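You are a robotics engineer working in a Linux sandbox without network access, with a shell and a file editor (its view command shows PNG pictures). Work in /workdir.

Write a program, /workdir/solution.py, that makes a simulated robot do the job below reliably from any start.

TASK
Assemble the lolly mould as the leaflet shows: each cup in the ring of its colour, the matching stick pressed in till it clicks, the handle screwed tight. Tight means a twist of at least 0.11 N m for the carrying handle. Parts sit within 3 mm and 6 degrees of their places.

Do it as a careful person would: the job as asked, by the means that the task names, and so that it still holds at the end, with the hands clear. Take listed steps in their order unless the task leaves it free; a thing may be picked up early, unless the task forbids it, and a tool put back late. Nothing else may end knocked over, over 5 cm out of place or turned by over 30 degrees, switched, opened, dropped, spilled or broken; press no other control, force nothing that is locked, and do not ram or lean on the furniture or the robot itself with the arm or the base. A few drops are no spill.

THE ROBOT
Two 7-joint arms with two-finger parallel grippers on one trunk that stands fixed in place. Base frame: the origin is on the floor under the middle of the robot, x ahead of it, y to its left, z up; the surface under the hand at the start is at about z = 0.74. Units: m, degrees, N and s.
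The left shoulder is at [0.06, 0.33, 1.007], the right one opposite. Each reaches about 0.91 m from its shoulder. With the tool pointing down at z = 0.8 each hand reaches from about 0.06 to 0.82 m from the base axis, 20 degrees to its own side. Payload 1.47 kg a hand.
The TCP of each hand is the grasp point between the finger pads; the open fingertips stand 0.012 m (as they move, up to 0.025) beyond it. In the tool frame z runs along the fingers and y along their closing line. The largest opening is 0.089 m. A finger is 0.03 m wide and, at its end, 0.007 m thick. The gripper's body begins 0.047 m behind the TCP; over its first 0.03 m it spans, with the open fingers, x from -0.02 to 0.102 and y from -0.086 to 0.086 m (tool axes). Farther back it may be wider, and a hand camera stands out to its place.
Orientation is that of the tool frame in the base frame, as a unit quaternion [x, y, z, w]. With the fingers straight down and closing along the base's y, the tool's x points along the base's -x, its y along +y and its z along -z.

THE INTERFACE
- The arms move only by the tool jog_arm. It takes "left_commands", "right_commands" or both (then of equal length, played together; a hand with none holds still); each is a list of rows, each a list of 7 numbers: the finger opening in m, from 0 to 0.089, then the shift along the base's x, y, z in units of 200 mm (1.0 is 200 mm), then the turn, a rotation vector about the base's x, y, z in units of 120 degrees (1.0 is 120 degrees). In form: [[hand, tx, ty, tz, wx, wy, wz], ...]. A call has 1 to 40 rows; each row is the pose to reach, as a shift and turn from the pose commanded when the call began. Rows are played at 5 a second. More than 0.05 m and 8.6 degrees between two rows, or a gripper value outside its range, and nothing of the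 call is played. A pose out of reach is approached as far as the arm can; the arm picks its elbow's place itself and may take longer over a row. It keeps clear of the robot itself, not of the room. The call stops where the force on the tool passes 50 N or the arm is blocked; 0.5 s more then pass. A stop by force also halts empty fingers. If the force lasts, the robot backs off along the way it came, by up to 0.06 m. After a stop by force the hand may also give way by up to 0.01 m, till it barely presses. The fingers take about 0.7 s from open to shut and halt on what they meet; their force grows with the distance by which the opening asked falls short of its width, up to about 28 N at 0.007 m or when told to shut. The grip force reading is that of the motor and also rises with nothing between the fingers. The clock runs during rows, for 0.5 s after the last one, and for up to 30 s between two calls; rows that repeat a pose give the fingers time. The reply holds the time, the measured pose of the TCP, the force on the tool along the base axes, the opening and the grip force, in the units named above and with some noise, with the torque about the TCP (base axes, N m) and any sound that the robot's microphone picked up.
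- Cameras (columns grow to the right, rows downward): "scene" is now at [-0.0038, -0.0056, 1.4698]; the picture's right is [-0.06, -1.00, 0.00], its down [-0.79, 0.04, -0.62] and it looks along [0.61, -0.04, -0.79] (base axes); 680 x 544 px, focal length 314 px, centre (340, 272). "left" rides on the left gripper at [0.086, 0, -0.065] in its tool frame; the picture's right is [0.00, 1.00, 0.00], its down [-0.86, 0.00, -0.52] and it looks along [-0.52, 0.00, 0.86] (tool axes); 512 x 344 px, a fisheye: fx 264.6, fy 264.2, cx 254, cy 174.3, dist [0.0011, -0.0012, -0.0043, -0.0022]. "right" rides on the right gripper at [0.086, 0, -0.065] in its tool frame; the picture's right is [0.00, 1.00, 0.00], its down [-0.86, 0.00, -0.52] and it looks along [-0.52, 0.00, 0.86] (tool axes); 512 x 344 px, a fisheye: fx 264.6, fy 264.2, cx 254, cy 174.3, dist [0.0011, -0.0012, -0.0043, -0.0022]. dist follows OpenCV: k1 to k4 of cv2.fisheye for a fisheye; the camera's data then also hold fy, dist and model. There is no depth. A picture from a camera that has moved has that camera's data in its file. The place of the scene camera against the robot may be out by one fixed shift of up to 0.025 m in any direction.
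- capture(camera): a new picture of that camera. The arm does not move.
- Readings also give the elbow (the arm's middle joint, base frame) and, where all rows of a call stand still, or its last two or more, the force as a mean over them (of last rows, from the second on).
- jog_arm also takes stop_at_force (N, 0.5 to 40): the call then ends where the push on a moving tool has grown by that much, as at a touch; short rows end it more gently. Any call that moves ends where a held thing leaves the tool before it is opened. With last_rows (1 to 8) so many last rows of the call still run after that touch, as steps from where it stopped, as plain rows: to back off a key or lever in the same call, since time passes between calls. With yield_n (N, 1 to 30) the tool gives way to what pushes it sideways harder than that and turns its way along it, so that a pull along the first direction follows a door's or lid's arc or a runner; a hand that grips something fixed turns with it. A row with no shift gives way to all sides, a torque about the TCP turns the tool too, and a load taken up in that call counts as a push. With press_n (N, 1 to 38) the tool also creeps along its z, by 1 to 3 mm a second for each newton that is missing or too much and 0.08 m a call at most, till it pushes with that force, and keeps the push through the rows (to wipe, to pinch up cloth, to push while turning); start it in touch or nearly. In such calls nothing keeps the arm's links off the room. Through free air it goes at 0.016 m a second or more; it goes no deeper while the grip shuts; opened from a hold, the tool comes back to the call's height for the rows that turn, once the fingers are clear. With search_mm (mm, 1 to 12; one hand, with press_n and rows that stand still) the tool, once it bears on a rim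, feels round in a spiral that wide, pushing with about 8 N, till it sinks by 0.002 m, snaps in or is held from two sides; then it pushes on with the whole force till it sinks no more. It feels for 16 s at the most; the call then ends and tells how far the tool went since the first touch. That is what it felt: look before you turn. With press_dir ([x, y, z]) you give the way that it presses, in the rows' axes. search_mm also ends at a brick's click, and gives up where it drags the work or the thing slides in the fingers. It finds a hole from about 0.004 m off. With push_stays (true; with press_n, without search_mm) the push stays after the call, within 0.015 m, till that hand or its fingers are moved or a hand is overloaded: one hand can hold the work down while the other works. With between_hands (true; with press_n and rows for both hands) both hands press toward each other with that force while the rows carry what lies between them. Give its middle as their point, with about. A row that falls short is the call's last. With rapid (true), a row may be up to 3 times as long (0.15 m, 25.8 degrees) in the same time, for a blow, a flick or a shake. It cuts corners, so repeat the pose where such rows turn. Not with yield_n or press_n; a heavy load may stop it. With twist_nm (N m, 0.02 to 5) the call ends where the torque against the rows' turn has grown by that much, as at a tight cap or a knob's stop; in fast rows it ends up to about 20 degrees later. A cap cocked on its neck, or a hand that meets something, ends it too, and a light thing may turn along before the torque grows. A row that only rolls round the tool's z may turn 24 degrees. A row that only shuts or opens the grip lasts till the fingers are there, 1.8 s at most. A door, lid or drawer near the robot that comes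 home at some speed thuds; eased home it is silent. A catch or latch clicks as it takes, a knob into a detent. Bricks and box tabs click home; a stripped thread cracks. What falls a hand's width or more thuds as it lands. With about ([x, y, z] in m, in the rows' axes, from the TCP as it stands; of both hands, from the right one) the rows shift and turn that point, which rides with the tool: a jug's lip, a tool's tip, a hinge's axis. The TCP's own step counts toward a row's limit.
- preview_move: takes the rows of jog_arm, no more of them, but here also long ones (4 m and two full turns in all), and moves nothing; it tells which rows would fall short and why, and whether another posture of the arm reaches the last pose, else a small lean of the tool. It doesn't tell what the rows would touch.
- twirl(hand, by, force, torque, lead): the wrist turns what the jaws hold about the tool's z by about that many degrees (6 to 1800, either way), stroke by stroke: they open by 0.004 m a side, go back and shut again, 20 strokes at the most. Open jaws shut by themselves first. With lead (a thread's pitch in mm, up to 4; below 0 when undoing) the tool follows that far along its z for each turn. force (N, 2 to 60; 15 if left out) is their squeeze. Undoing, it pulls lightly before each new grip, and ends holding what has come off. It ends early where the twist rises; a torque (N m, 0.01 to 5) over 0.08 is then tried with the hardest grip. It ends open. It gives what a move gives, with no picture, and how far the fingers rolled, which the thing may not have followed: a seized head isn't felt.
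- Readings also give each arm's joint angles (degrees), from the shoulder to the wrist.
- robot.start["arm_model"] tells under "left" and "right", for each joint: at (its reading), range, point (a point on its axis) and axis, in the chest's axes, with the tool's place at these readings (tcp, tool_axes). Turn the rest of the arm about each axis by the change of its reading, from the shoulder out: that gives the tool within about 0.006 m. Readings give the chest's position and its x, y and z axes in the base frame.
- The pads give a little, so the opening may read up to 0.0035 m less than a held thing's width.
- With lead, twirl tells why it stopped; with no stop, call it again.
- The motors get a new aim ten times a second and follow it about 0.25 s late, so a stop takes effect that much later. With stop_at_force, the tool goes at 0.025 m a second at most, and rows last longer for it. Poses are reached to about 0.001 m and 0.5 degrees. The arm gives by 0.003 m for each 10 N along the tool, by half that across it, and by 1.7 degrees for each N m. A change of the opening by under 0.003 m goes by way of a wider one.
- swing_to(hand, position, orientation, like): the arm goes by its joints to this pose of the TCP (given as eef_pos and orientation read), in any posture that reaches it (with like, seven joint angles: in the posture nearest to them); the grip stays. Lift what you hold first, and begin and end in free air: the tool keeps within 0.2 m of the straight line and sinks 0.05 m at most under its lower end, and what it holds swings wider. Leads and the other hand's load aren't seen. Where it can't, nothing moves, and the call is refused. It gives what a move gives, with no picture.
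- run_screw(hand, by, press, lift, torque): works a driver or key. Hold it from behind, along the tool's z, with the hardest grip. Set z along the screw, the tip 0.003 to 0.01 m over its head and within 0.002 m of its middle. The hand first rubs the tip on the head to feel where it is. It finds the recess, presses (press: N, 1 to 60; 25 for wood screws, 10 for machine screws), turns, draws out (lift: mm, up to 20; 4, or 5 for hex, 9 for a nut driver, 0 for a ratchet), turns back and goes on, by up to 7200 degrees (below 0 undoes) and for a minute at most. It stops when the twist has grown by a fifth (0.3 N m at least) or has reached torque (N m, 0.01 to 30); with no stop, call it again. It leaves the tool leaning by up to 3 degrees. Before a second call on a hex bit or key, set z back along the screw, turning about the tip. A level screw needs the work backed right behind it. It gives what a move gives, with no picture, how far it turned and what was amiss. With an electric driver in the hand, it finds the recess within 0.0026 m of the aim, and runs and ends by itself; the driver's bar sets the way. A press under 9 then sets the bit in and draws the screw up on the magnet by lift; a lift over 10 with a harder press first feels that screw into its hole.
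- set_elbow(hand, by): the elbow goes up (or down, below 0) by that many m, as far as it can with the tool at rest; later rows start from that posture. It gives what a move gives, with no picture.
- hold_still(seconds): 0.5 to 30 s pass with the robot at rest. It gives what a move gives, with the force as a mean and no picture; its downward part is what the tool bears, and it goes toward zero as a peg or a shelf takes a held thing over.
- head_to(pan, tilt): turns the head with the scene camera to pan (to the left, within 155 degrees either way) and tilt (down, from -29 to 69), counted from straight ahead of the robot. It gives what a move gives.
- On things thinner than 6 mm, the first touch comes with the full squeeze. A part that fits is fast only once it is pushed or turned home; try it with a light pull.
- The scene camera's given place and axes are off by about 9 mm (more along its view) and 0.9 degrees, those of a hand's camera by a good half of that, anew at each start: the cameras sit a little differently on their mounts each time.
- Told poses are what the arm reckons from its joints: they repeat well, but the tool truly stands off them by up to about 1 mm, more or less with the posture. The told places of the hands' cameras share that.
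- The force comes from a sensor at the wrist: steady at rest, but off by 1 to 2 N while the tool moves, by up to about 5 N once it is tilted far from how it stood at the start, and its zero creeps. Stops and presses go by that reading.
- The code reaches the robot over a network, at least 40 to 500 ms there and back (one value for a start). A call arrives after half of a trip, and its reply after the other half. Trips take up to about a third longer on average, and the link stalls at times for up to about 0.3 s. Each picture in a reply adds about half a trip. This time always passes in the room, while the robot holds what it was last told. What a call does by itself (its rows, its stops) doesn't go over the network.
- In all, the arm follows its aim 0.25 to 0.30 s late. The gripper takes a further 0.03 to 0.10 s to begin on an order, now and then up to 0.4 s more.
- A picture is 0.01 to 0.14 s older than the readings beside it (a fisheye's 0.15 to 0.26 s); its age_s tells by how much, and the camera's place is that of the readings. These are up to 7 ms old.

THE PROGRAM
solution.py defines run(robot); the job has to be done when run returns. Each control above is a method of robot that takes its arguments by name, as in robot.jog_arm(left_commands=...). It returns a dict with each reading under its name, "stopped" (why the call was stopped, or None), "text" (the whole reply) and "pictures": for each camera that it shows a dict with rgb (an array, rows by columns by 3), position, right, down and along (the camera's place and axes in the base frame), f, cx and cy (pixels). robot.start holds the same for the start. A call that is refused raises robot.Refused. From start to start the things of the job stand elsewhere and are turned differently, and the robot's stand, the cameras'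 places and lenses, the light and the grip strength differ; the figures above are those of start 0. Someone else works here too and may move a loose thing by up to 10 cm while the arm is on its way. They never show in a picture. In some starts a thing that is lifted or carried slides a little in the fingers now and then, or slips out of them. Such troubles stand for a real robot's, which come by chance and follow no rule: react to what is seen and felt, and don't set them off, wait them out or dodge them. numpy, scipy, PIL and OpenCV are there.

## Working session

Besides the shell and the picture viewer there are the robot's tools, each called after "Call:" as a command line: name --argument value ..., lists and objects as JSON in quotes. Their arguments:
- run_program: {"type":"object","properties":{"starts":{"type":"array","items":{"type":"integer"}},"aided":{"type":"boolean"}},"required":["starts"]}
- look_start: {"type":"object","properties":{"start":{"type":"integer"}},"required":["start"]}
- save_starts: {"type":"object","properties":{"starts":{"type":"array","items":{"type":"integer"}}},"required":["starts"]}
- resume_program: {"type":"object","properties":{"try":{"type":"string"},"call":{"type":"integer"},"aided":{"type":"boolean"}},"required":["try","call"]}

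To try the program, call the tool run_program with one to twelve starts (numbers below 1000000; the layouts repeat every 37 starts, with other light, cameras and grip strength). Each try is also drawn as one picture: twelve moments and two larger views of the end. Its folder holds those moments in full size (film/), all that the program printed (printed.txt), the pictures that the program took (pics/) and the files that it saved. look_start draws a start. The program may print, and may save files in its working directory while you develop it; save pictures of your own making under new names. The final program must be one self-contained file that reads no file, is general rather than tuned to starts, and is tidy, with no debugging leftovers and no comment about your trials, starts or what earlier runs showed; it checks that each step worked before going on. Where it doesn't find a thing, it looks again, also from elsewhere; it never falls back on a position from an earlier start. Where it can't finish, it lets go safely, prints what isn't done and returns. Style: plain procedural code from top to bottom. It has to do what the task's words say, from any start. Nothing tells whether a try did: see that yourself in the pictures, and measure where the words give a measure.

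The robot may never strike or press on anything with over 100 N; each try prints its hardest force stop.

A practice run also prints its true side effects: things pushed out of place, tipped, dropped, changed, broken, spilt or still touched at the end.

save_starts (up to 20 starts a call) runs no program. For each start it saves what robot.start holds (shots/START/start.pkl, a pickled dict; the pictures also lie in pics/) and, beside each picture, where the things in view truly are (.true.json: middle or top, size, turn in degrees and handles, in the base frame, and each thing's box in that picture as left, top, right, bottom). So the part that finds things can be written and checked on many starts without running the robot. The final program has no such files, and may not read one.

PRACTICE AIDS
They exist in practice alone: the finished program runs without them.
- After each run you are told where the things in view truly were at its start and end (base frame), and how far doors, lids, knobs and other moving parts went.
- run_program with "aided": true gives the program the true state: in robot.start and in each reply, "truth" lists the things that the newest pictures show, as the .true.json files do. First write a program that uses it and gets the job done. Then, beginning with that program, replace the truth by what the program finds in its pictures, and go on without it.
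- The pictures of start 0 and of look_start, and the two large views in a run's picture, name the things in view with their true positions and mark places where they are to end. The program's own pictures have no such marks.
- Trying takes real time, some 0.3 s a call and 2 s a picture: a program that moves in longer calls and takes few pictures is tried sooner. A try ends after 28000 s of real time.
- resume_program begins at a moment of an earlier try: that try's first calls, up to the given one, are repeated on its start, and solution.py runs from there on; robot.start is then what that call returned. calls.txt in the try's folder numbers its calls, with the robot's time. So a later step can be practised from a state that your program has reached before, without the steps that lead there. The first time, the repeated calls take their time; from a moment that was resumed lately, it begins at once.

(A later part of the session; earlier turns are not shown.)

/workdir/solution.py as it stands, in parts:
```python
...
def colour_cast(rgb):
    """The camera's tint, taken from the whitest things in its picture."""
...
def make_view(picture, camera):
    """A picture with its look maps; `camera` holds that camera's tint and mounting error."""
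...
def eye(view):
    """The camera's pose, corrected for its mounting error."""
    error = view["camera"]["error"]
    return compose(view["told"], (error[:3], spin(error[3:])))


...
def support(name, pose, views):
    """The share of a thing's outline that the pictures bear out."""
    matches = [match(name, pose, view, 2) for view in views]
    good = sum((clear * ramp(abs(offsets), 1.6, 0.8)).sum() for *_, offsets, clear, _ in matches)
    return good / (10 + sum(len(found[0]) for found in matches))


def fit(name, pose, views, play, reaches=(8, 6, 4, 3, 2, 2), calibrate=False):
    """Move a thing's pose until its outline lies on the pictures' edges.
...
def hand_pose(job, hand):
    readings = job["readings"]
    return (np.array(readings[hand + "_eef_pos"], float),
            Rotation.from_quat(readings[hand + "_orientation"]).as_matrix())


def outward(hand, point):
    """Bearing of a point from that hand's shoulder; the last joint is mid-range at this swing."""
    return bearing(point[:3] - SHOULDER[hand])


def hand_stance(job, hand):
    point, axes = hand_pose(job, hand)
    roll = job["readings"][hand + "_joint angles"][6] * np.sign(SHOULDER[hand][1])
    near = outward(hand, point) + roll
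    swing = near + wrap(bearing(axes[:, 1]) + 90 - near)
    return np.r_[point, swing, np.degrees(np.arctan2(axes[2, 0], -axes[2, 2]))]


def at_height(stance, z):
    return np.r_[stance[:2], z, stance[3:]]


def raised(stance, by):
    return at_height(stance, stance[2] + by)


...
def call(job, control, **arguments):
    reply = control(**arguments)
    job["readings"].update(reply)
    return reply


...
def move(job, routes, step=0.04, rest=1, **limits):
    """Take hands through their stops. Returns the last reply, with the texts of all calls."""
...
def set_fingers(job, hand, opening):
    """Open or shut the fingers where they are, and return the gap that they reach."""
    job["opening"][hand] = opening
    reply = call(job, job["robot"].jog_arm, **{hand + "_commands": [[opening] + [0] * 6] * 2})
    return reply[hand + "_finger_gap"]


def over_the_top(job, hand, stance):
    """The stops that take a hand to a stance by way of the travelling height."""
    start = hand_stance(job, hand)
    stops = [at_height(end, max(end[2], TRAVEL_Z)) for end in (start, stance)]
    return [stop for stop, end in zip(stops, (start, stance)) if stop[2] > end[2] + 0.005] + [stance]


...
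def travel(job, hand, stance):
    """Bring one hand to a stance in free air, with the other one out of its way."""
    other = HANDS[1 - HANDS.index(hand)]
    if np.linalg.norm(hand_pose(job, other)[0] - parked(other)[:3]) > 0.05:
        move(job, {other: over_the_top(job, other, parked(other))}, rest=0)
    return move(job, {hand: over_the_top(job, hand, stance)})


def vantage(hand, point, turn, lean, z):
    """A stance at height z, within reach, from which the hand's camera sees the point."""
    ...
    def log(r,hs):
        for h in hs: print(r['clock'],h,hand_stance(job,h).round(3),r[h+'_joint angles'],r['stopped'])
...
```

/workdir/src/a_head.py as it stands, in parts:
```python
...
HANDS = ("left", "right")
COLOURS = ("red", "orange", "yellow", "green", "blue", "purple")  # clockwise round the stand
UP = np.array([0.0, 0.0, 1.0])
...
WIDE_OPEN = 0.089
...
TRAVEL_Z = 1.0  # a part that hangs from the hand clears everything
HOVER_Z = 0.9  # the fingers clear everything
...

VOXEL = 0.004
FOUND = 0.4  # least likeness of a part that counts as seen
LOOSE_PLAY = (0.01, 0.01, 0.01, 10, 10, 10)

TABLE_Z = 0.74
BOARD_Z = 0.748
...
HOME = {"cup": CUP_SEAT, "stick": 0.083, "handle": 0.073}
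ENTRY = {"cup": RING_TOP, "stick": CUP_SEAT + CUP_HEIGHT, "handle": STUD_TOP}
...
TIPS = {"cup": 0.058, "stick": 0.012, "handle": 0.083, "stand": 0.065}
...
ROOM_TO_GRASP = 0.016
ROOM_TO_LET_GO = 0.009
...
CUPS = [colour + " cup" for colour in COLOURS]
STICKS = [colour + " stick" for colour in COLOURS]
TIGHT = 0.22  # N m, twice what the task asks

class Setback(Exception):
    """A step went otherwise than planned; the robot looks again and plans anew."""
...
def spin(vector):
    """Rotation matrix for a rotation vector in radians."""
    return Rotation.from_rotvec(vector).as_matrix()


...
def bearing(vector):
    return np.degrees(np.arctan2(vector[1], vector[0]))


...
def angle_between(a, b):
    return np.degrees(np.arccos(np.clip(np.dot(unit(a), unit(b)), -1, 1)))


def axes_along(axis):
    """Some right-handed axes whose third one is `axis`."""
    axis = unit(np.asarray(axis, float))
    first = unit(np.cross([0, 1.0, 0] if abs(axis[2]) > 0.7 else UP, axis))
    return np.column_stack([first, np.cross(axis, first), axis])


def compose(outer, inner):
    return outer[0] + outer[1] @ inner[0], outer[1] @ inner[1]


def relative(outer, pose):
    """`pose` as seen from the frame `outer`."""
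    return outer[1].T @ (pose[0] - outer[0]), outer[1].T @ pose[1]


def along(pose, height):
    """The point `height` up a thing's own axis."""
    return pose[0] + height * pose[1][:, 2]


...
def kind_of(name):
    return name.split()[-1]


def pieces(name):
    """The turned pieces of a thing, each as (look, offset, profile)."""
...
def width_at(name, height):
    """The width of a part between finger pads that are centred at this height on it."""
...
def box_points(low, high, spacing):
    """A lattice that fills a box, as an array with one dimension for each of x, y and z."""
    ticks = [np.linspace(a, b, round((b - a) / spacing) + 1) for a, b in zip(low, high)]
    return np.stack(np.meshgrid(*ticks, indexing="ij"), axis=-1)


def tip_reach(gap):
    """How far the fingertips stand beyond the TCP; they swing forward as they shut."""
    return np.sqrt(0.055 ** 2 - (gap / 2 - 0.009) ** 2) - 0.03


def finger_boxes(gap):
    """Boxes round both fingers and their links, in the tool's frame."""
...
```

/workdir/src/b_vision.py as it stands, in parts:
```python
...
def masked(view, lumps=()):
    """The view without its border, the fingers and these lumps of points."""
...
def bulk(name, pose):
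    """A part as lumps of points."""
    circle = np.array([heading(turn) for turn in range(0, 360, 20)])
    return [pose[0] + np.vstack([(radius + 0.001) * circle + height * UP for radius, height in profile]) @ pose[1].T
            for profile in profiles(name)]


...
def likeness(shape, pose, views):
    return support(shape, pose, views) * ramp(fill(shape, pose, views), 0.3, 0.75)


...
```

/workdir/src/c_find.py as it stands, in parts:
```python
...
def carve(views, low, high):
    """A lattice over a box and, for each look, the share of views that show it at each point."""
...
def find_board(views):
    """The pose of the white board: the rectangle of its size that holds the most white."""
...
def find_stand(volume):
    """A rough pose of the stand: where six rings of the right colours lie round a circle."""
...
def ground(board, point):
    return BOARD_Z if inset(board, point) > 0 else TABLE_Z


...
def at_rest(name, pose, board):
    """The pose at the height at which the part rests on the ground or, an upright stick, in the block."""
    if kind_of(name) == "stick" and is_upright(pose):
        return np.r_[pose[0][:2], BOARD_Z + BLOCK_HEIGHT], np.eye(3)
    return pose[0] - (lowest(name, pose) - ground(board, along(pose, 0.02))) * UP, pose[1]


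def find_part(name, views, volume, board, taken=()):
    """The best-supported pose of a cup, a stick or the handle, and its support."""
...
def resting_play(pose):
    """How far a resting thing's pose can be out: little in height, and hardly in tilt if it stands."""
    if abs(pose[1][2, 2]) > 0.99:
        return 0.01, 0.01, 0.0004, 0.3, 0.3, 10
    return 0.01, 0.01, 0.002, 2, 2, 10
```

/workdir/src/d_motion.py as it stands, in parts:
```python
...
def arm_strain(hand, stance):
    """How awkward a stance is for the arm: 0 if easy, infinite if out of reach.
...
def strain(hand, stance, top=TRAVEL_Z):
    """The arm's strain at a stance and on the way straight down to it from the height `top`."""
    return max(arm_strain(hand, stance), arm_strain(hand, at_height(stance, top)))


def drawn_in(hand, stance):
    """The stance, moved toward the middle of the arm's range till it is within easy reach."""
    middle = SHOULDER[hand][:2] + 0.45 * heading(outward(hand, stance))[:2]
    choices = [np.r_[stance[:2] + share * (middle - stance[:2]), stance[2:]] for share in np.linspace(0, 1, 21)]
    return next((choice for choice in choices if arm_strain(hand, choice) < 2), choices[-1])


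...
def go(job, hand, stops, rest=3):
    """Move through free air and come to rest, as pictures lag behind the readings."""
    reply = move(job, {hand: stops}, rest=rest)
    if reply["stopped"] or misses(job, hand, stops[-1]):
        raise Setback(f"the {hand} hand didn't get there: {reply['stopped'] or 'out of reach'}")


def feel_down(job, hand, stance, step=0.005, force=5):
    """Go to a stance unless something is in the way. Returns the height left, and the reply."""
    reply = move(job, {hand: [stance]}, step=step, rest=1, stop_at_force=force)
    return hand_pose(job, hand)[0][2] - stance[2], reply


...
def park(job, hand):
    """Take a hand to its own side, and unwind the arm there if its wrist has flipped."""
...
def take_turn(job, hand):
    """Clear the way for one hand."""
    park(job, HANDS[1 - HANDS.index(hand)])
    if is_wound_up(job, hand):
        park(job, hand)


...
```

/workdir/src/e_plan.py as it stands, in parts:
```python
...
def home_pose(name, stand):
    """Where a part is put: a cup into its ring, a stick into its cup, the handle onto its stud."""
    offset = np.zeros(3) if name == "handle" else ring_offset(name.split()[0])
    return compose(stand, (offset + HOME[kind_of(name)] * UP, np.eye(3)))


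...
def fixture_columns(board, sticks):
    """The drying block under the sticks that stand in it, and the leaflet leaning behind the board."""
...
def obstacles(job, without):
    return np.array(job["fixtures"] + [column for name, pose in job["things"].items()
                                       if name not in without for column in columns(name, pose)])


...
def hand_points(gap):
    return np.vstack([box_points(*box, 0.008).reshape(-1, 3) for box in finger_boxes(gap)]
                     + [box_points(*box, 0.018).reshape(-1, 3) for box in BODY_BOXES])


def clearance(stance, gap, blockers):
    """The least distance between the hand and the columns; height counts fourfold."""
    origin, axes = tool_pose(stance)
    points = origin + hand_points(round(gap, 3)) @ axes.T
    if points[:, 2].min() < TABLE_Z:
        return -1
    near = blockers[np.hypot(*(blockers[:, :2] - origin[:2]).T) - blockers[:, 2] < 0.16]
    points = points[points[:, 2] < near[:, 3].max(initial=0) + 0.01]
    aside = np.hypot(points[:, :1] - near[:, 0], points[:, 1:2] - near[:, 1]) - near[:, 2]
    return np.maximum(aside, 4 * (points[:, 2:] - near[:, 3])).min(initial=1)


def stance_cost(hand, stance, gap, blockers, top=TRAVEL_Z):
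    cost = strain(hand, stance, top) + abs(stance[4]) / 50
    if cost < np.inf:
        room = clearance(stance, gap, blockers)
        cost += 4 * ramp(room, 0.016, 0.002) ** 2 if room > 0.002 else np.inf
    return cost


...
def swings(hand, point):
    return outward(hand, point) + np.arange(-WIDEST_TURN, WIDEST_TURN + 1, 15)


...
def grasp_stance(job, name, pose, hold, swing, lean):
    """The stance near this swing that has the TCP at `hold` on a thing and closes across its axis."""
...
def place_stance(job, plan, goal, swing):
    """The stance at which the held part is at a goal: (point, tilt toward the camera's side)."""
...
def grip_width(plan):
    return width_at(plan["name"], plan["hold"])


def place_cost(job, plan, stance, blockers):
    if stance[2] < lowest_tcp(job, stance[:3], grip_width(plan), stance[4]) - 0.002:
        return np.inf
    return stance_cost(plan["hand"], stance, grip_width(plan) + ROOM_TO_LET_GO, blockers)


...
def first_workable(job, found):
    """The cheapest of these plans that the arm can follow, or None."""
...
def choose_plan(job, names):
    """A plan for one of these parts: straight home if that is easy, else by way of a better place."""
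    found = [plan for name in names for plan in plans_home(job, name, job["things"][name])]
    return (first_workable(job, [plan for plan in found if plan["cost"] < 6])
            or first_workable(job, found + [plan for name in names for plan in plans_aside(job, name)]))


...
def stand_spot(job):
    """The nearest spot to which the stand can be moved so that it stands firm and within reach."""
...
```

```bash
cd /workdir; python - <<'E'
def sub(f,a,b,n=1):
    s=open(f).read(); assert s.count(a)>=1,(f,a); open(f,'w').write(s.replace(a,b) if n==0 else s.replace(a,b,n))
f='src/e_plan.py'
sub(f,'''    if points[:, 2].min() < TABLE_Z:
        return -1
''','''    headroom = points[hand_points(round(gap, 3))[:, 2] < -0.04, 2].min() - BOARD_Z
''')
sub(f,'''.min(initial=1)''','''.min(initial=headroom)''')
sub(f,'abs(stance[4]) / 50','abs(stance[4]) / 100 + (stance[4] / 55) ** 2')
f='src/a_head.py'
sub(f,'VOXEL = 0.004\n','''# Each hand's camera surveys the table from these (x, y, lean); the right hand keeps to the right.
SURVEY = ((0.48, 0.33, 25), (0.48, 0.11, 25), (0.7, 0.11, 30), (0.7, 0.33, 30))
WIDER_SURVEY = ((0.6, 0.6, 30), (0.35, 0.6, 10), (0.35, 0.33, 5), (0.35, 0.11, 5), (0.4, -0.15, 15), (0.6, -0.15, 30))
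HANDS_APART = 0.44
WORK_SPACE = ((0.3, -0.56, 0.744), (0.98, 0.52, 0.888))
WHOLE_TABLE = ((0.14, -0.8, 0.744), (1.06, 0.8, 0.82))
VOXEL = 0.004
''')
E
cat > src/f_task.py <<'E'
# ---------------------------------------------------------------- looking

def look(job, hand):
    """A new view from a hand's camera."""
    picture = job["robot"].capture(camera=hand)["pictures"][hand]
    if hand not in job["cameras"]:
        job["cameras"][hand] = {"cast": colour_cast(picture["rgb"]), "error": np.zeros(6)}
    origin, axes = hand_pose(job, hand)
    fingers = [origin + box_points(*box, 0.005).reshape(-1, 3) @ axes.T
               for box in finger_boxes(job["readings"][hand + "_finger_gap"])]
    return make_view(picture, job["cameras"][hand], fingers)


def past_load(job, hand, view):
    """The view without the part that this hand holds."""
    load = job["load"]
    if not load or load["hand"] != hand:
        return view
    lumps = bulk(load["name"], compose(hand_pose(job, hand), load["held"]))
    return masked({**view, "fingers": view["fingers"] + lumps})


def look_over(job, stations):
    """Views from both hands as they pass over the table side by side."""
    views = []
    for hand in HANDS:
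        park(job, hand)
    for x, y, lean in stations:
        move(job, {hand: [drawn_in(hand, np.array([x, y - aside, TRAVEL_Z, 0, lean]))]
                   for hand, aside in zip(HANDS, (0, HANDS_APART))}, rest=3)
        views += [past_load(job, hand, look(job, hand)) for hand in HANDS]
    return views


def look_round(job, hand, point, z):
    """Views of a point from three sides."""
    take_turn(job, hand)
    views = []
    for turn, lean in ((-80, 10), (0, 30), (80, 10)):
        stance = vantage(hand, point, turn, lean, z)
        move(job, {hand: [stance] if views else over_the_top(hand, hand_stance(job, hand), stance)}, rest=3)
        views.append(look(job, hand))
    return views


def stand_shape(job):
    """The pieces of the stand and of the parts that are in it."""
    shape = pieces("stand")
    for name in sorted(job["done"] - {"handle"}):
        offset = home_pose(name, (np.zeros(3), np.eye(3)))[0]
        shape += [(look, offset, profile) for look, _, profile in pieces(name)]
    return shape


def set_stand(job, pose):
    job["things"]["stand"] = pose
    job["things"].update({name: home_pose(name, pose) for name in job["done"]})


def survey_stand(job, views):
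    """Find the stand. While it is empty, its rings also tell how each camera sits on its hand."""
    pose, shape = find_stand(carve(views, *WORK_SPACE)), stand_shape(job)
    for hand in HANDS:
        if not job["load"] or job["load"]["hand"] != hand:
            views = views + look_round(job, hand, along(pose, 0.04), 1.0 if "handle" in job["done"] else 0.95)
    calibrate = not job["done"] and not job["load"]
    pose = fit(shape, pose, views, (0.01, 0.01, 0.01, 4, 4, 5), reaches=(12, 10, 8, 6, 4, 3, 2, 2), calibrate=calibrate)
    if angle_between(pose[1][:, 2], UP) < 1.5:
        level = (np.r_[pose[0][:2], ground(job["board"], pose[0])], spin(np.radians(bearing(pose[1][:, 0])) * UP))
        pose = fit(shape, level, views, (0.01, 0.01, 0.0002, 0.2, 0.2, 5), reaches=(4, 3, 2, 2), calibrate=calibrate)
    views = [masked(view) for view in views]
    if support(shape, pose, views) < STAND_FOUND:
        raise Setback("the stand wasn't found")
    set_stand(job, pose)
    return views


def survey_parts(job, names, views, box):
    """Find parts in a box of space; returns the names of those that aren't seen."""
    volume, things = carve(views, *box), job["things"]
    for name in names:
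        kin = [things[other] for other in things if other != name and other.split()[0] == name.split()[0]]
        pose, alike = find_part(name, views, volume, job["board"], [along(pose, 0.015) for pose in kin])
        if alike >= FOUND:
            things[name] = pose
    return [name for name in names if name not in things]


def survey(job):
    """Find the board, the stand and all loose parts afresh, looking farther afield if need be."""
    loose = [name for name in (*STICKS, *CUPS, "handle")
             if name not in job["done"] and not (job["load"] and job["load"]["name"] == name)]
    for name in loose:
        job["things"].pop(name, None)
    views = look_over(job, SURVEY)
    job["board"] = job["board"] or find_board(views)
    views = survey_stand(job, views)
    missing = survey_parts(job, loose, views, WORK_SPACE)
    if missing:
        views += look_over(job, WIDER_SURVEY)
        missing = survey_parts(job, survey_parts(job, missing, views, WORK_SPACE), views, WHOLE_TABLE)
    sticks = [job["things"][name] for name in STICKS if name in loose and name not in missing]
    job["fixtures"] += fixture_columns(job["board"], sticks)
    job["surveyed"] = True


def track_part(job, name, view):
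    """Where a resting part is now; it has to be near the place where it was last seen."""
    known = job["things"][name]
    pose = fit(pieces(name), known, [view], resting_play(known))
    if likeness(pieces(name), pose, [view]) < FOUND:
        raise Setback(f"the {name} isn't where it was")
    job["things"][name] = pose
    return pose


def track_stand(job, views):
    shape, known = stand_shape(job), job["things"]["stand"]
    pose = fit(shape, known, views, (0.004, 0.004, 0.0002, 0.1, 0.1, 3))
    if support(shape, pose, views) < STAND_FOUND:
        raise Setback("the stand isn't where it was")
    set_stand(job, pose)
    return pose


def track_load(job, view):
    """See how the held part sits between the fingers now, in case it has slid or swung."""
    load = job["load"]
    shape, tool, (origin, axes) = pieces(load["name"]), hand_pose(job, load["hand"]), load["held"]
    down = -tool[1][2]
    rated = []
    for slide in (0, 0.006, 0.013):
        for turn in (0, -10, 10, -22, 22):
            start = compose(tool, compose((slide * down, spin(np.radians([0, turn, 0]))), (origin, axes)))
            pose = fit(shape, start, [view], (0.003, 0.0005, 0.003, 2, 4, 2), frame=tool[1])
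            rated.append((likeness(shape, pose, [view]) - 3 * slide - abs(turn) / 400, pose))
    alike, pose = max(rated, key=lambda entry: entry[0])
    if alike >= FOUND:
        load["held"] = relative(tool, pose)


def view_with_load(job):
    """Check the part in the hand, and return the view past it."""
    hand = job["load"]["hand"]
    if not is_holding(job):
        raise Setback(f"the {job['load']['name']} has left the fingers")
    view = look(job, hand)
    track_load(job, view)
    return past_load(job, hand, view)


# ---------------------------------------------------------------- handling the parts

def is_holding(job):
    load = job["load"]
    return job["readings"][load["hand"] + "_finger_gap"] > grip_width(load) - 0.007


def reach_for(job, plan):
    """Bring the open fingers round a thing, aiming by a last picture from just above it."""
    name, hand, grasp = plan["name"], plan["hand"], plan["grasp"]
    hover = max(HOVER_Z, grasp[2] + 0.06)
    job["opening"][hand] = grip_width(plan) + ROOM_TO_GRASP
    travel(job, hand, at_height(grasp, hover))
    view = look(job, hand)
    pose = track_stand(job, [view]) if name == "stand" else track_part(job, name, view)
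    grasp = grasp_stance(job, name, pose, plan["hold"], *grasp[3:])
    go(job, hand, [at_height(grasp, hover), raised(grasp, 0.04)], rest=0)
    if feel_down(job, hand, grasp)[0] > 0.004:
        raise Setback(f"the fingers met something on their way to the {name}")


def pick(job, plan):
    """Grasp a thing; from then on the plan is the job's load."""
    name, hand = plan["name"], plan["hand"]
    reach_for(job, plan)
    if abs(set_fingers(job, hand, 0) - grip_width(plan)) > 0.005:
        set_fingers(job, hand, grip_width(plan) + ROOM_TO_GRASP)
        raise Setback(f"the fingers didn't close on the {name}")
    origin, axes = relative(hand_pose(job, hand), job["things"][name])
    centred = (origin * (1, 0, 1), axes_along(axes[:, 2] * (1, 0, 1)))
    job["load"] = {**plan, "held": centred}


def let_go(job):
    """Open the fingers and draw them up off the part."""
    load, job["load"] = job["load"], None
    hand = load["hand"]
    pose = compose(hand_pose(job, hand), load["held"])
    set_fingers(job, hand, grip_width(load) + ROOM_TO_LET_GO)
    move(job, {hand: [raised(hand_stance(job, hand), 0.05)]}, step=0.015)
    return pose


def aim(job, views):
    """The stance that has the load at its goal, going by the latest views."""
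    load = job["load"]
    goal = (home_pose(load["name"], track_stand(job, views))[0], 0) if load["home"] else load["goal"]
    load["place"] = place_stance(job, load, goal, load["place"][3])
    if place_cost(job, load, load["place"], obstacles(job, [load["name"]])) == np.inf:
        raise Setback(f"the {load['name']} can't be put in the way it is held now")
    return load["place"]


def carry(job):
    """Lift the load and bring it to just over its goal. Returns the stance at the goal."""
    load = job["load"]
    hand, kind = load["hand"], kind_of(load["name"])
    start = hand_stance(job, hand)
    if start[2] < HOVER_Z:
        move(job, {hand: [raised(start, 0.06)]}, step=0.015)
    travel(job, hand, at_height(load["place"], TRAVEL_Z))
    views = [view_with_load(job)]
    place = aim(job, views)
    drop = 0.012 + (ENTRY[kind] - HOME[kind] + (kind == "stick") * 0.051 if load["home"] else 0.02)
    go(job, hand, [at_height(place, max(TRAVEL_Z, place[2] + drop)), raised(place, drop)])
    views.append(view_with_load(job))
    place = aim(job, views)
    go(job, hand, [raised(place, drop)], rest=1)
    return place


def feel_for_hole(job, hand, force):
    """Let the held part search round the rim that it bears on, till it sinks in."""
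    return call(job, job["robot"].jog_arm, **{hand + "_commands": [[0] * 7] * 3},
                press_n=force, press_dir=[0, 0, -1], search_mm=5)


def lower_in(job, place):
    """Lower a cup into its ring or the handle onto its stud, till it stands on the bottom."""
    name, hand = job["load"]["name"], job["load"]["hand"]
    feel_down(job, hand, raised(place, 0.008))
    feel_down(job, hand, raised(place, -0.003), step=0.0015, force=4)
    if hand_pose(job, hand)[0][2] > place[2] + 0.002:
        feel_for_hole(job, hand, 8)
    if abs(hand_pose(job, hand)[0][2] - place[2]) > 0.003:
        raise Setback(f"the {name} didn't go in")


def press_in(job, place):
    """Press a stick into its cup till it clicks."""
    name, hand = job["load"]["name"], job["load"]["hand"]
    heard = feel_down(job, hand, raised(place, 0.008))[1]["text"]
    heard += feel_down(job, hand, raised(place, -0.006), step=0.002, force=12)[1]["text"]
    if "snap" not in heard:
        heard += feel_for_hole(job, hand, 20)["text"]
    if "snap" not in heard:
        raise Setback(f"the {name} didn't click")


def put(job):
    """Bring the load to its goal and leave it there."""
    load = job["load"]
    name, hand = load["name"], load["hand"]
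    place = carry(job)
    if not load["home"]:
        feel_down(job, hand, raised(place, 0.008))
        feel_down(job, hand, raised(place, -0.004), step=0.0015, force=3)
        job["things"][name] = at_rest(name, let_go(job), job["board"])
        return
    if kind_of(name) == "stick":
        press_in(job, place)
    else:
        lower_in(job, place)
    job["done"].add(name)
    job["things"][name] = home_pose(name, job["things"]["stand"])
    let_go(job)


def settle_stand(job):
    """Move the stand by its stud if it hangs over the board's edge or is too far for the handle."""
    stand, spot = job["things"]["stand"], stand_spot(job)
    if spot is None or np.hypot(*(spot - stand[0])[:2]) < 0.005:
        return
    hold = TIPS["stand"] + tip_reach(width_at("stand", 0))
    blockers, found = obstacles(job, ["stand"]), []
    for hand in HANDS:
        for swing in swings(hand, stand[0]):
            for lean in (0, 12, 24, 36):
                grasp = grasp_stance(job, "stand", stand, hold, swing, lean)
                place = np.r_[grasp[:3] + spot - stand[0], swing, lean]
                cost = stance_cost(hand, grasp, 0.008 + ROOM_TO_GRASP, blockers) + strain(hand, place)
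                if cost < np.inf:
                    found.append({"cost": cost, "name": "stand", "hand": hand, "hold": hold,
                                  "grasp": grasp, "place": place})
    plan = first_workable(job, found)
    if not plan:
        return
    hand = plan["hand"]
    pick(job, plan)
    start = hand_stance(job, hand)
    high = max(start[2], plan["place"][2]) + 0.014
    move(job, {hand: [at_height(start, high), at_height(plan["place"], high)]}, step=0.008)
    move(job, {hand: [at_height(hand_stance(job, hand), plan["place"][2])]}, step=0.003, rest=2)
    let_go(job)
    job["surveyed"] = False


def tighten(job):
    """Screw the handle down till the twist has risen to TIGHT."""
    pose, blockers = job["things"]["handle"], obstacles(job, ["handle"])
    hold = TIPS["handle"] + tip_reach(width_at("handle", 0.1))
    found = []
    for hand in HANDS:
        grasp = np.r_[along(pose, hold), outward(hand, pose[0]), 0]
        found.append({"cost": arm_strain(hand, raised(grasp, 0.05)), "name": "handle", "hand": hand,
                      "hold": hold, "grasp": grasp, "place": grasp})
    plan = first_workable(job, [plan for plan in found if plan["cost"] < np.inf])
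    if not plan:
        raise Setback("no hand reaches the handle from above")
    hand = plan["hand"]
    reach_for(job, plan)
    turned = 0
    while turned < 3600 and not job["tight"]:
        reply = call(job, job["robot"].twirl, hand=hand, by=900, force=20, torque=TIGHT, lead=1)
        turned += abs(reply["fingers rolled"])
        job["tight"] = "twist" in (reply["stopped"] or "")
    job["opening"][hand] = grip_width(plan) + ROOM_TO_GRASP
    move(job, {hand: [raised(hand_stance(job, hand), 0.05)]}, step=0.015)
    if not job["tight"]:
        raise Setback("the handle doesn't get tight")


# ---------------------------------------------------------------- the job

def next_parts(job):
    """The parts whose turn it is: first the cups, then the sticks, then the handle."""
    sticks = [stick for stick, cup in zip(STICKS, CUPS) if cup in job["done"]]
    for stage in (CUPS, sticks, ["handle"]):
        names = [name for name in stage if name not in job["done"]]
        if names:
            return names
    return []


def work(job):
    """Do the next step. Returns whether anything is left to do."""
    if not job["surveyed"]:
        survey(job)
    if not next_parts(job):
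        tighten(job)
        return False
    if not job["load"]:
        settle_stand(job)
    if not job["surveyed"]:
        return True
    names = [job["load"]["name"]] if job["load"] else [name for name in next_parts(job) if name in job["things"]]
    plan = choose_plan(job, names)
    if not plan:
        raise Setback("no way was found to bring in: " + ", ".join(next_parts(job)))
    job["part"] = plan["name"]
    if job["load"]:
        job["load"] = plan
    else:
        pick(job, plan)
    put(job)
    return True


def run(robot):
    job = {"robot": robot, "readings": dict(robot.start), "opening": dict.fromkeys(HANDS, WIDE_OPEN),
           "cameras": {}, "things": {}, "board": None, "fixtures": [], "surveyed": False, "load": None,
           "done": set(), "tight": False, "part": None, "setbacks": collections.Counter()}
    busy = True
    while busy and job["setbacks"].total() < MOST_SETBACKS:
        try:
            busy = work(job)
        except (Setback, robot.Refused) as setback:
            print("Looking again:", setback)
            job["setbacks"][job["part"]] += 1
            job["surveyed"] = False
            if job["load"] and not is_holding(job):
                job["load"] = None
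    for hand in HANDS:
        park(job, hand)
    undone = [name for name in (*CUPS, *STICKS, "handle") if name not in job["done"]]
    if undone or not job["tight"]:
        print("Not done:", ", ".join(undone) or "the handle isn't tight")
    else:
        print("The mould is assembled and its handle is tight.")
E
python - <<'E'
def sub(f,a,b,n=1):
    s=open(f).read(); assert s.count(a)>=1,(f,a); open(f,'w').write(s.replace(a,b) if n==0 else s.replace(a,b,n))
sub('/workdir/src/a_head.py','LOOSE_PLAY =','STAND_FOUND = 0.25  # least support of the stand\nLOOSE_PLAY =')
sub('/workdir/src/a_head.py','TIGHT = 0.22','MOST_SETBACKS = 12\nTIGHT = 0.22')
E
cat > overlay.py <<'E'


# ======== DEV OVERLAY (not part of the final program)
import pickle, time as _time, traceback as _tb
_L=open('log.txt','w'); _EV=[]; _T={}; _N=[0]; _J=[None]
np.set_printoptions(precision=4,suppress=True,linewidth=250)
def _log(*a): print(*a,file=_L,flush=True)
_TN={'stand':'lolly stand','handle':'carrying handle',**{f'{c} {k}':f'{c} lolly {k}' for c in COLOURS for k in('stick','cup')}}
_MID={'stand':.0385,'cup':.04,'stick':0,'handle':.054}
def _truth(r):
    t=r.get('truth')
    if t:
        for a in (t['things'] if isinstance(t,dict) else t): _T[a['name']]={**a,'n':_N[0]}
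def _err(name,pose):
    t=_T.get(_TN[name]); c=along(pose,_MID[kind_of(name)]); s=f"{c} tilt {angle_between(pose[1][:,2],UP):.1f}"
    if t: s+=f" ERR{'' if t['n']==_N[0] else '(old)'} {((c-t['centre'])*1000).round(1)} ttilt {t['tilt']}"
    return s
class _R:
    def __init__(s,r): s.r=r; s.start=r.start; s.Refused=r.Refused; _truth(r.start); s.k=0
    def __getattr__(s,name):
        def f(**kw):
            s.k+=1
            try: r=getattr(s.r,name)(**kw)
            except s.Refused as e: _log(f'  #{s.k} {name} REFUSED',e); raise
            if name=='capture':
                _N[0]+=1; _truth(r); j=_J[0]
                _EV.append(dict(n=_N[0],k=s.k,hand=kw['camera'],tool=hand_pose(j,kw['camera']),gap=j['readings'][kw['camera']+'_finger_gap'],things=dict(j['things']),load=j['load'] and dict(j['load']),done=set(j['done']),cams={h:{k:v.copy() for k,v in c.items()} for h,c in j['cameras'].items()},T=dict(_T),board=j['board']))
                pickle.dump(_EV,open('events.pkl','wb')); _log(f'  #{s.k} pic {_N[0]} {kw["camera"]}'); return r
            std=('clock','left_','right_','chest','head','the commanded')
            extra=' | '.join(l for l in r['text'].split('\n') if not l.startswith(std))[:400]
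            if name=='preview_move': _log(f'  #{s.k} preview',list(kw),extra,{k:v for k,v in r.items() if not k.startswith(std+('text',))}); return r
            hs=[h for h in HANDS if h+'_commands' in kw or kw.get('hand')==h]
            o={k:v for k,v in kw.items() if not k.endswith('_commands') and k not in('position','orientation','like','hand')}
            for h in hs: _log(f"  #{s.k} t{r['clock']:.0f} {name[:5]} {h[0]} n{len(kw.get(h+'_commands',[]))} {o or ''} p{r[h+'_eef_pos']} F{r[h+'_wrist_force']} T{r[h+'_wrist_torque'][2]} g{r[h+'_finger_gap']} j{[round(a) for a in r[h+'_joint angles']]}",extra)
            return r
        return f
def _wrap(name,after=None,before=None):
    g=globals()[name]
    def f(*a,**k):
        if before: before(*a,**k)
        r=g(*a,**k)
        if after: after(r,*a,**k)
        return r
    globals()[name]=f
_last={}
def _keep(n):
    def f(r,*a,**k): _last.setdefault(n,[]).append(r); del _last[n][:-40]
    return f
_wrap('likeness',_keep('like')); _wrap('support',_keep('sup'))
def _sv(r,job):
    _log('SURVEY cams',{h:(c['error']*1000).round(1) for h,c in job['cameras'].items()},'board',job['board'][0],round(bearing(job['board'][1][:,0]),1))
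    for n,p in job['things'].items(): _log('   ',n,_err(n,p))
_wrap('survey',_sv)
_wrap('survey_stand',lambda r,job,v:_log('STAND sup',round(_last['sup'][-1],2)))
_wrap('find_part',lambda r,n,*a:_log('   find',n,round(r[1],2),r[0] and r[0][0]))
_wrap('track_part',lambda r,job,n,v:_log('TRACK',n,round(_last['like'][-1],2),_err(n,r)))
_wrap('track_stand',lambda r,job,v:_log('TSTAND',round(_last['sup'][-1],2),_err('stand',r),'yaw',round(bearing(r[1][:,0]),1),_T.get('lolly stand',{}).get('yaw')))
def _tl0(job,v): _last['held']=job['load']['held']
def _tl(r,job,v):
    l=job['load']; t=hand_pose(job,l['hand']); a,b=_last['held'],l['held']
    _log('LOAD',l['name'],'like',round(max(_last['like'][-15:]),2),'moved',((b[0]-a[0])*1000).round(1),'axis',b[1][:,2].round(3),_err(l['name'],compose(t,b)),'| prior',_err(l['name'],compose(t,a)).split('ERR')[-1])
_wrap('track_load',_tl,_tl0)
_wrap('first_workable',lambda p,job,f:_log('PLAN',len(f),p and {k:(round(v,2) if k=='cost' else v) for k,v in p.items() if k not in('held',)}))
_wrap('aim',lambda r,job,v:_log('AIM',r))
def _w0(job): _J[0]=job; _log('WORK',sorted(job['done']),f'cpu {_time.process_time():.0f}')
_wrap('work',None,_w0)
def _si(s,*a): Exception.__init__(s,*a); _log('SETBACK',*a,'last like',_last.get('like',[0])[-1],'sup',_last.get('sup',[0])[-1])
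Setback.__init__=_si
_run=run
def run(robot):
    try: _run(_R(robot))
    except Exception: _log(_tb.format_exc()); raise
E
cat > build.sh <<'E'
#!/bin/bash
# build.sh [dev [extra.py]]
cd /workdir; cat src/*.py > solution.py; [ "$1" = dev ] && cat overlay.py $2 >> solution.py; python -m pyflakes solution.py 2>/dev/null; python -c "import solution"; wc -l solution.py
E
chmod +x build.sh; echo "MOST_SETBACKS=2" > x.py; ./build.sh dev x.py; python --version
```

```text
1503 solution.py
Python 3.13.15
```

Call:
run_program --starts '[0,9,2,12]' --aided true

```text
start 0: the program ran to its end; ended at 293 s after 106 calls; force stops 0; side effects: none; picture: runs/010_start0/film.png
truly, at the start (base frame, m): lolly stand middle [0.637, -0.02, 0.787], turned -100.0 degrees; red lolly cup middle [0.486, 0.247, 0.789], turned -132.0 degrees; orange lolly cup middle [0.427, 0.001, 0.78], turned -90.0 degrees; yellow lolly cup middle [0.8, -0.044, 0.788], turned 45.0 degrees; green lolly cup middle [0.773, 0.293, 0.789], turned 101.0 degrees; blue lolly cup middle [0.592, 0.134, 0.788], turned -69.0 degrees; purple lolly cup middle [0.769, 0.184, 0.789], turned 110.0 degrees; red lolly stick middle [0.671, -0.223, 0.81], turned -90.0 degrees; orange lolly stick middle [0.551, -0.287, 0.81], turned -90.0 degrees; yellow lolly stick middle [0.551, -0.223, 0.81], turned -90.0 degrees; green lolly stick middle [0.611, -0.287, 0.81], turned -90.0 degrees; blue lolly stick middle [0.611, -0.223, 0.81], turned -90.0 degrees; purple lolly stick middle [0.671, -0.287, 0.81], turned -90.0 degrees; carrying handle middle [0.459, -0.133, 0.794], turned -175.0 degrees; drying block middle [0.636, -0.255, 0.779], turned -90.0 degrees; white backdrop board middle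 [0.641, -0.03, 0.744], turned -90.0 degrees
truly, at the end (base frame, m): lolly stand middle [0.637, -0.02, 0.787], turned -100.0 degrees; red lolly cup middle [0.648, 0.039, 0.796], turned -101.0 degrees; orange lolly cup middle [0.408, -0.49, 0.756], turned -101.0 degrees; yellow lolly cup middle [0.8, -0.044, 0.788], turned 45.0 degrees; green lolly cup middle [0.773, 0.293, 0.789], turned 101.0 degrees; blue lolly cup middle [0.581, -0.041, 0.796], turned -69.0 degrees; purple lolly cup middle [0.769, 0.184, 0.789], turned 110.0 degrees; red lolly stick middle [0.671, -0.223, 0.81], turned -90.0 degrees; orange lolly stick middle [0.551, -0.287, 0.81], turned -90.0 degrees; yellow lolly stick middle [0.551, -0.223, 0.81], turned -90.0 degrees; green lolly stick middle [0.611, -0.287, 0.81], turned -90.0 degrees; blue lolly stick middle [0.611, -0.223, 0.81], turned -90.0 degrees; purple lolly stick middle [0.671, -0.287, 0.81], turned -90.0 degrees; carrying handle middle [0.459, -0.133, 0.794], turned -175.0 degrees; tea towel middle [0.583, 0.446, 0.76], its own corners [[0.703, 0.467, 0.741], [0.576, 0.521, 0.741], [0.516, 0.379, 0.741], [0.544, 0.336, 0.74]], 22% lying open
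Looking again: the orange cup didn't go in
Looking again: the orange cup has left the fingers
Not done: orange cup, yellow cup, green cup, purple cup, red stick, orange stick, yellow stick, green stick, blue stick, purple stick, handle

start 9: the program ran to its end; ended at 831 s after 278 calls; force stops 0; side effects: none; picture: runs/010_start9/film.png
truly, at the start (base frame, m): lolly stand middle [0.627, 0.077, 0.787], turned -156.0 degrees; red lolly cup middle [0.773, 0.391, 0.789], turned 153.0 degrees; orange lolly cup middle [0.595, 0.326, 0.789], turned 129.0 degrees; yellow lolly cup middle [0.501, 0.231, 0.788], turned 58.0 degrees; green lolly cup middle [0.68, 0.349, 0.789], turned 25.0 degrees; blue lolly cup middle [0.485, 0.017, 0.788], turned -89.0 degrees; purple lolly cup middle [0.42, 0.149, 0.756], turned -91.0 degrees; red lolly stick middle [0.663, -0.126, 0.81], turned -90.0 degrees; orange lolly stick middle [0.544, -0.19, 0.81], turned -90.0 degrees; yellow lolly stick middle [0.543, -0.126, 0.81], turned -90.0 degrees; green lolly stick middle [0.604, -0.19, 0.81], turned -90.0 degrees; blue lolly stick middle [0.603, -0.126, 0.81], turned -90.0 degrees; purple lolly stick middle [0.664, -0.19, 0.81], turned -90.0 degrees; carrying handle middle [0.428, -0.174, 0.752], turned 62.0 degrees; drying block middle [0.628, -0.158, 0.779], turned -90.0 degrees; white backdrop board middle [0.632, 0.067, 0.744], turned -90.0 degrees
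truly, at the end (base frame, m): lolly stand middle [0.62, 0.07, 0.787], turned -160.0 degrees; red lolly cup middle [0.675, 0.09, 0.796], turned 157.0 degrees; orange lolly cup middle [0.666, 0.032, 0.796], turned 154.0 degrees; yellow lolly cup middle [0.609, 0.011, 0.796], turned 59.0 degrees; green lolly cup middle [0.562, 0.049, 0.796], turned 21.0 degrees; blue lolly cup middle [0.573, 0.109, 0.796], turned -94.0 degrees; purple lolly cup middle [0.63, 0.129, 0.796], turned -84.0 degrees; red lolly stick middle [0.675, 0.09, 0.831], turned -104.0 degrees; orange lolly stick middle [0.666, 0.032, 0.831], turned -105.0 degrees; yellow lolly stick middle [0.609, 0.011, 0.831], turned -95.0 degrees; green lolly stick middle [0.562, 0.049, 0.831], turned -59.0 degrees; blue lolly stick middle [0.573, 0.109, 0.831], turned -85.0 degrees; purple lolly stick middle [0.63, 0.129, 0.831], turned -94.0 degrees; carrying handle middle [0.62, 0.07, 0.869], turned 92.0 degrees; tea towel middle [0.583, 0.546, 0.76], its own corners [[0.703, 0.566, 0.741], [0.575, 0.621, 0.741], [0.516, 0.479, 0.741], [0.549, 0.437, 0.751]], 22% lying open
The mould is assembled and its handle is tight.

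start 2: the program ran to its end; ended at 188 s after 73 calls; force stops 0; side effects: none; picture: runs/010_start2/film.png
truly, at the start (base frame, m): lolly stand middle [0.499, -0.065, 0.787], turned 164.0 degrees; red lolly cup middle [0.837, -0.061, 0.78], turned -63.0 degrees; orange lolly cup middle [0.703, 0.137, 0.788], turned -84.0 degrees; yellow lolly cup middle [0.777, 0.12, 0.788], turned 66.0 degrees; green lolly cup middle [0.683, 0.018, 0.788], turned -141.0 degrees; blue lolly cup middle [0.76, 0.326, 0.789], turned -123.0 degrees; purple lolly cup middle [0.487, 0.231, 0.789], turned 150.0 degrees; red lolly stick middle [0.671, -0.223, 0.81], turned -90.0 degrees; orange lolly stick middle [0.551, -0.287, 0.81], turned -90.0 degrees; yellow lolly stick middle [0.551, -0.223, 0.81], turned -90.0 degrees; green lolly stick middle [0.611, -0.287, 0.81], turned -90.0 degrees; blue lolly stick middle [0.611, -0.223, 0.81], turned -90.0 degrees; purple lolly stick middle [0.671, -0.287, 0.81], turned -90.0 degrees; carrying handle middle [0.568, -0.347, 0.802], turned -55.0 degrees; white backdrop board middle [0.641, -0.03, 0.744], turned -90.0 degrees; tea towel middle [0.585, 0.447, 0.761], its own corners [[0.703, 0.467, 0.741], [0.576, 0.521, 0.741], [0.517, 0.38, 0.741], [0.544, 0.336, 0.74]], 22% lying open
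truly, at the end (base frame, m): lolly stand middle [0.499, -0.065, 0.787], turned 164.0 degrees; red lolly cup middle [0.837, -0.061, 0.78], turned -63.0 degrees; orange lolly cup middle [0.703, 0.137, 0.788], turned -84.0 degrees; yellow lolly cup middle [0.777, 0.12, 0.788], turned 66.0 degrees; green lolly cup middle [0.683, 0.018, 0.788], turned -141.0 degrees; blue lolly cup middle [0.76, 0.326, 0.789], turned -123.0 degrees; purple lolly cup middle [0.487, 0.231, 0.789], turned 150.0 degrees; red lolly stick middle [0.671, -0.223, 0.81], turned -90.0 degrees; orange lolly stick middle [0.551, -0.287, 0.81], turned -90.0 degrees; yellow lolly stick middle [0.551, -0.223, 0.81], turned -90.0 degrees; green lolly stick middle [0.611, -0.287, 0.81], turned -90.0 degrees; blue lolly stick middle [0.611, -0.223, 0.81], turned -90.0 degrees; purple lolly stick middle [0.671, -0.287, 0.81], turned -90.0 degrees; carrying handle middle [0.568, -0.347, 0.802], turned -55.0 degrees; tea towel middle [0.584, 0.447, 0.761], its own corners [[0.703, 0.467, 0.741], [0.576, 0.521, 0.741], [0.517, 0.38, 0.741], [0.544, 0.336, 0.74]], 22% lying open
Looking again: the fingers didn't close on the stand
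Looking again: the fingers didn't close on the stand
Not done: red cup, orange cup, yellow cup, green cup, blue cup, purple cup, red stick, orange stick, yellow stick, green stick, blue stick, purple stick, handle

start 12: the program ran to its end; ended at 382 s after 161 calls; force stops 0; side effects: lolly cup orange is still touched; picture: runs/010_start12/film.png
truly, at the start (base frame, m): lolly stand middle [0.633, -0.041, 0.787], turned -92.0 degrees; red lolly cup middle [0.489, 0.0, 0.788], turned 166.0 degrees; orange lolly cup middle [0.542, 0.17, 0.788], turned -109.0 degrees; yellow lolly cup middle [0.837, -0.1, 0.755], turned -73.0 degrees; green lolly cup middle [0.647, 0.119, 0.788], turned 123.0 degrees; blue lolly cup middle [0.488, 0.087, 0.788], turned -79.0 degrees; purple lolly cup middle [0.76, 0.171, 0.788], turned -165.0 degrees; red lolly stick middle [0.657, -0.234, 0.81], turned -92.0 degrees; orange lolly stick middle [0.535, -0.295, 0.81], turned -92.0 degrees; yellow lolly stick middle [0.537, -0.231, 0.81], turned -92.0 degrees; green lolly stick middle [0.595, -0.296, 0.81], turned -92.0 degrees; blue lolly stick middle [0.597, -0.233, 0.81], turned -92.0 degrees; purple lolly stick middle [0.655, -0.298, 0.81], turned -92.0 degrees; carrying handle middle [0.515, -0.171, 0.802], turned 19.0 degrees; drying block middle [0.621, -0.265, 0.779], turned -92.0 degrees; white backdrop board middle [0.633, -0.041, 0.744], turned -92.0 degrees
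truly, at the end (base frame, m): lolly stand middle [0.631, -0.041, 0.787], turned -93.0 degrees; red lolly cup middle [0.635, 0.019, 0.797], turned 159.0 degrees; orange lolly cup middle [0.322, -0.598, 1.003], turned -178.0 degrees; yellow lolly cup middle [0.837, -0.1, 0.755], turned -73.0 degrees; green lolly cup middle [0.628, -0.102, 0.8], turned 124.0 degrees; blue lolly cup middle [0.578, -0.068, 0.796], turned -84.0 degrees; purple lolly cup middle [0.582, -0.007, 0.797], turned 130.0 degrees; red lolly stick middle [0.658, -0.234, 0.81], turned -92.0 degrees; orange lolly stick middle [0.536, -0.294, 0.81], turned -92.0 degrees; yellow lolly stick middle [0.538, -0.23, 0.81], turned -92.0 degrees; green lolly stick middle [0.595, -0.296, 0.81], turned -92.0 degrees; blue lolly stick middle [0.598, -0.232, 0.81], turned -92.0 degrees; purple lolly stick middle [0.656, -0.298, 0.81], turned -92.0 degrees; carrying handle middle [0.515, -0.171, 0.802], turned 19.0 degrees; tea towel middle [0.583, 0.446, 0.76], its own corners [[0.703, 0.467, 0.741], [0.575, 0.521, 0.741], [0.515, 0.378, 0.741], [0.544, 0.337, 0.74]], 22% lying open
Looking again: the orange cup can't be put in the way it is held now
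Looking again: the orange cup didn't go in
Not done: orange cup, yellow cup, red stick, orange stick, yellow stick, green stick, blue stick, purple stick, handle
```

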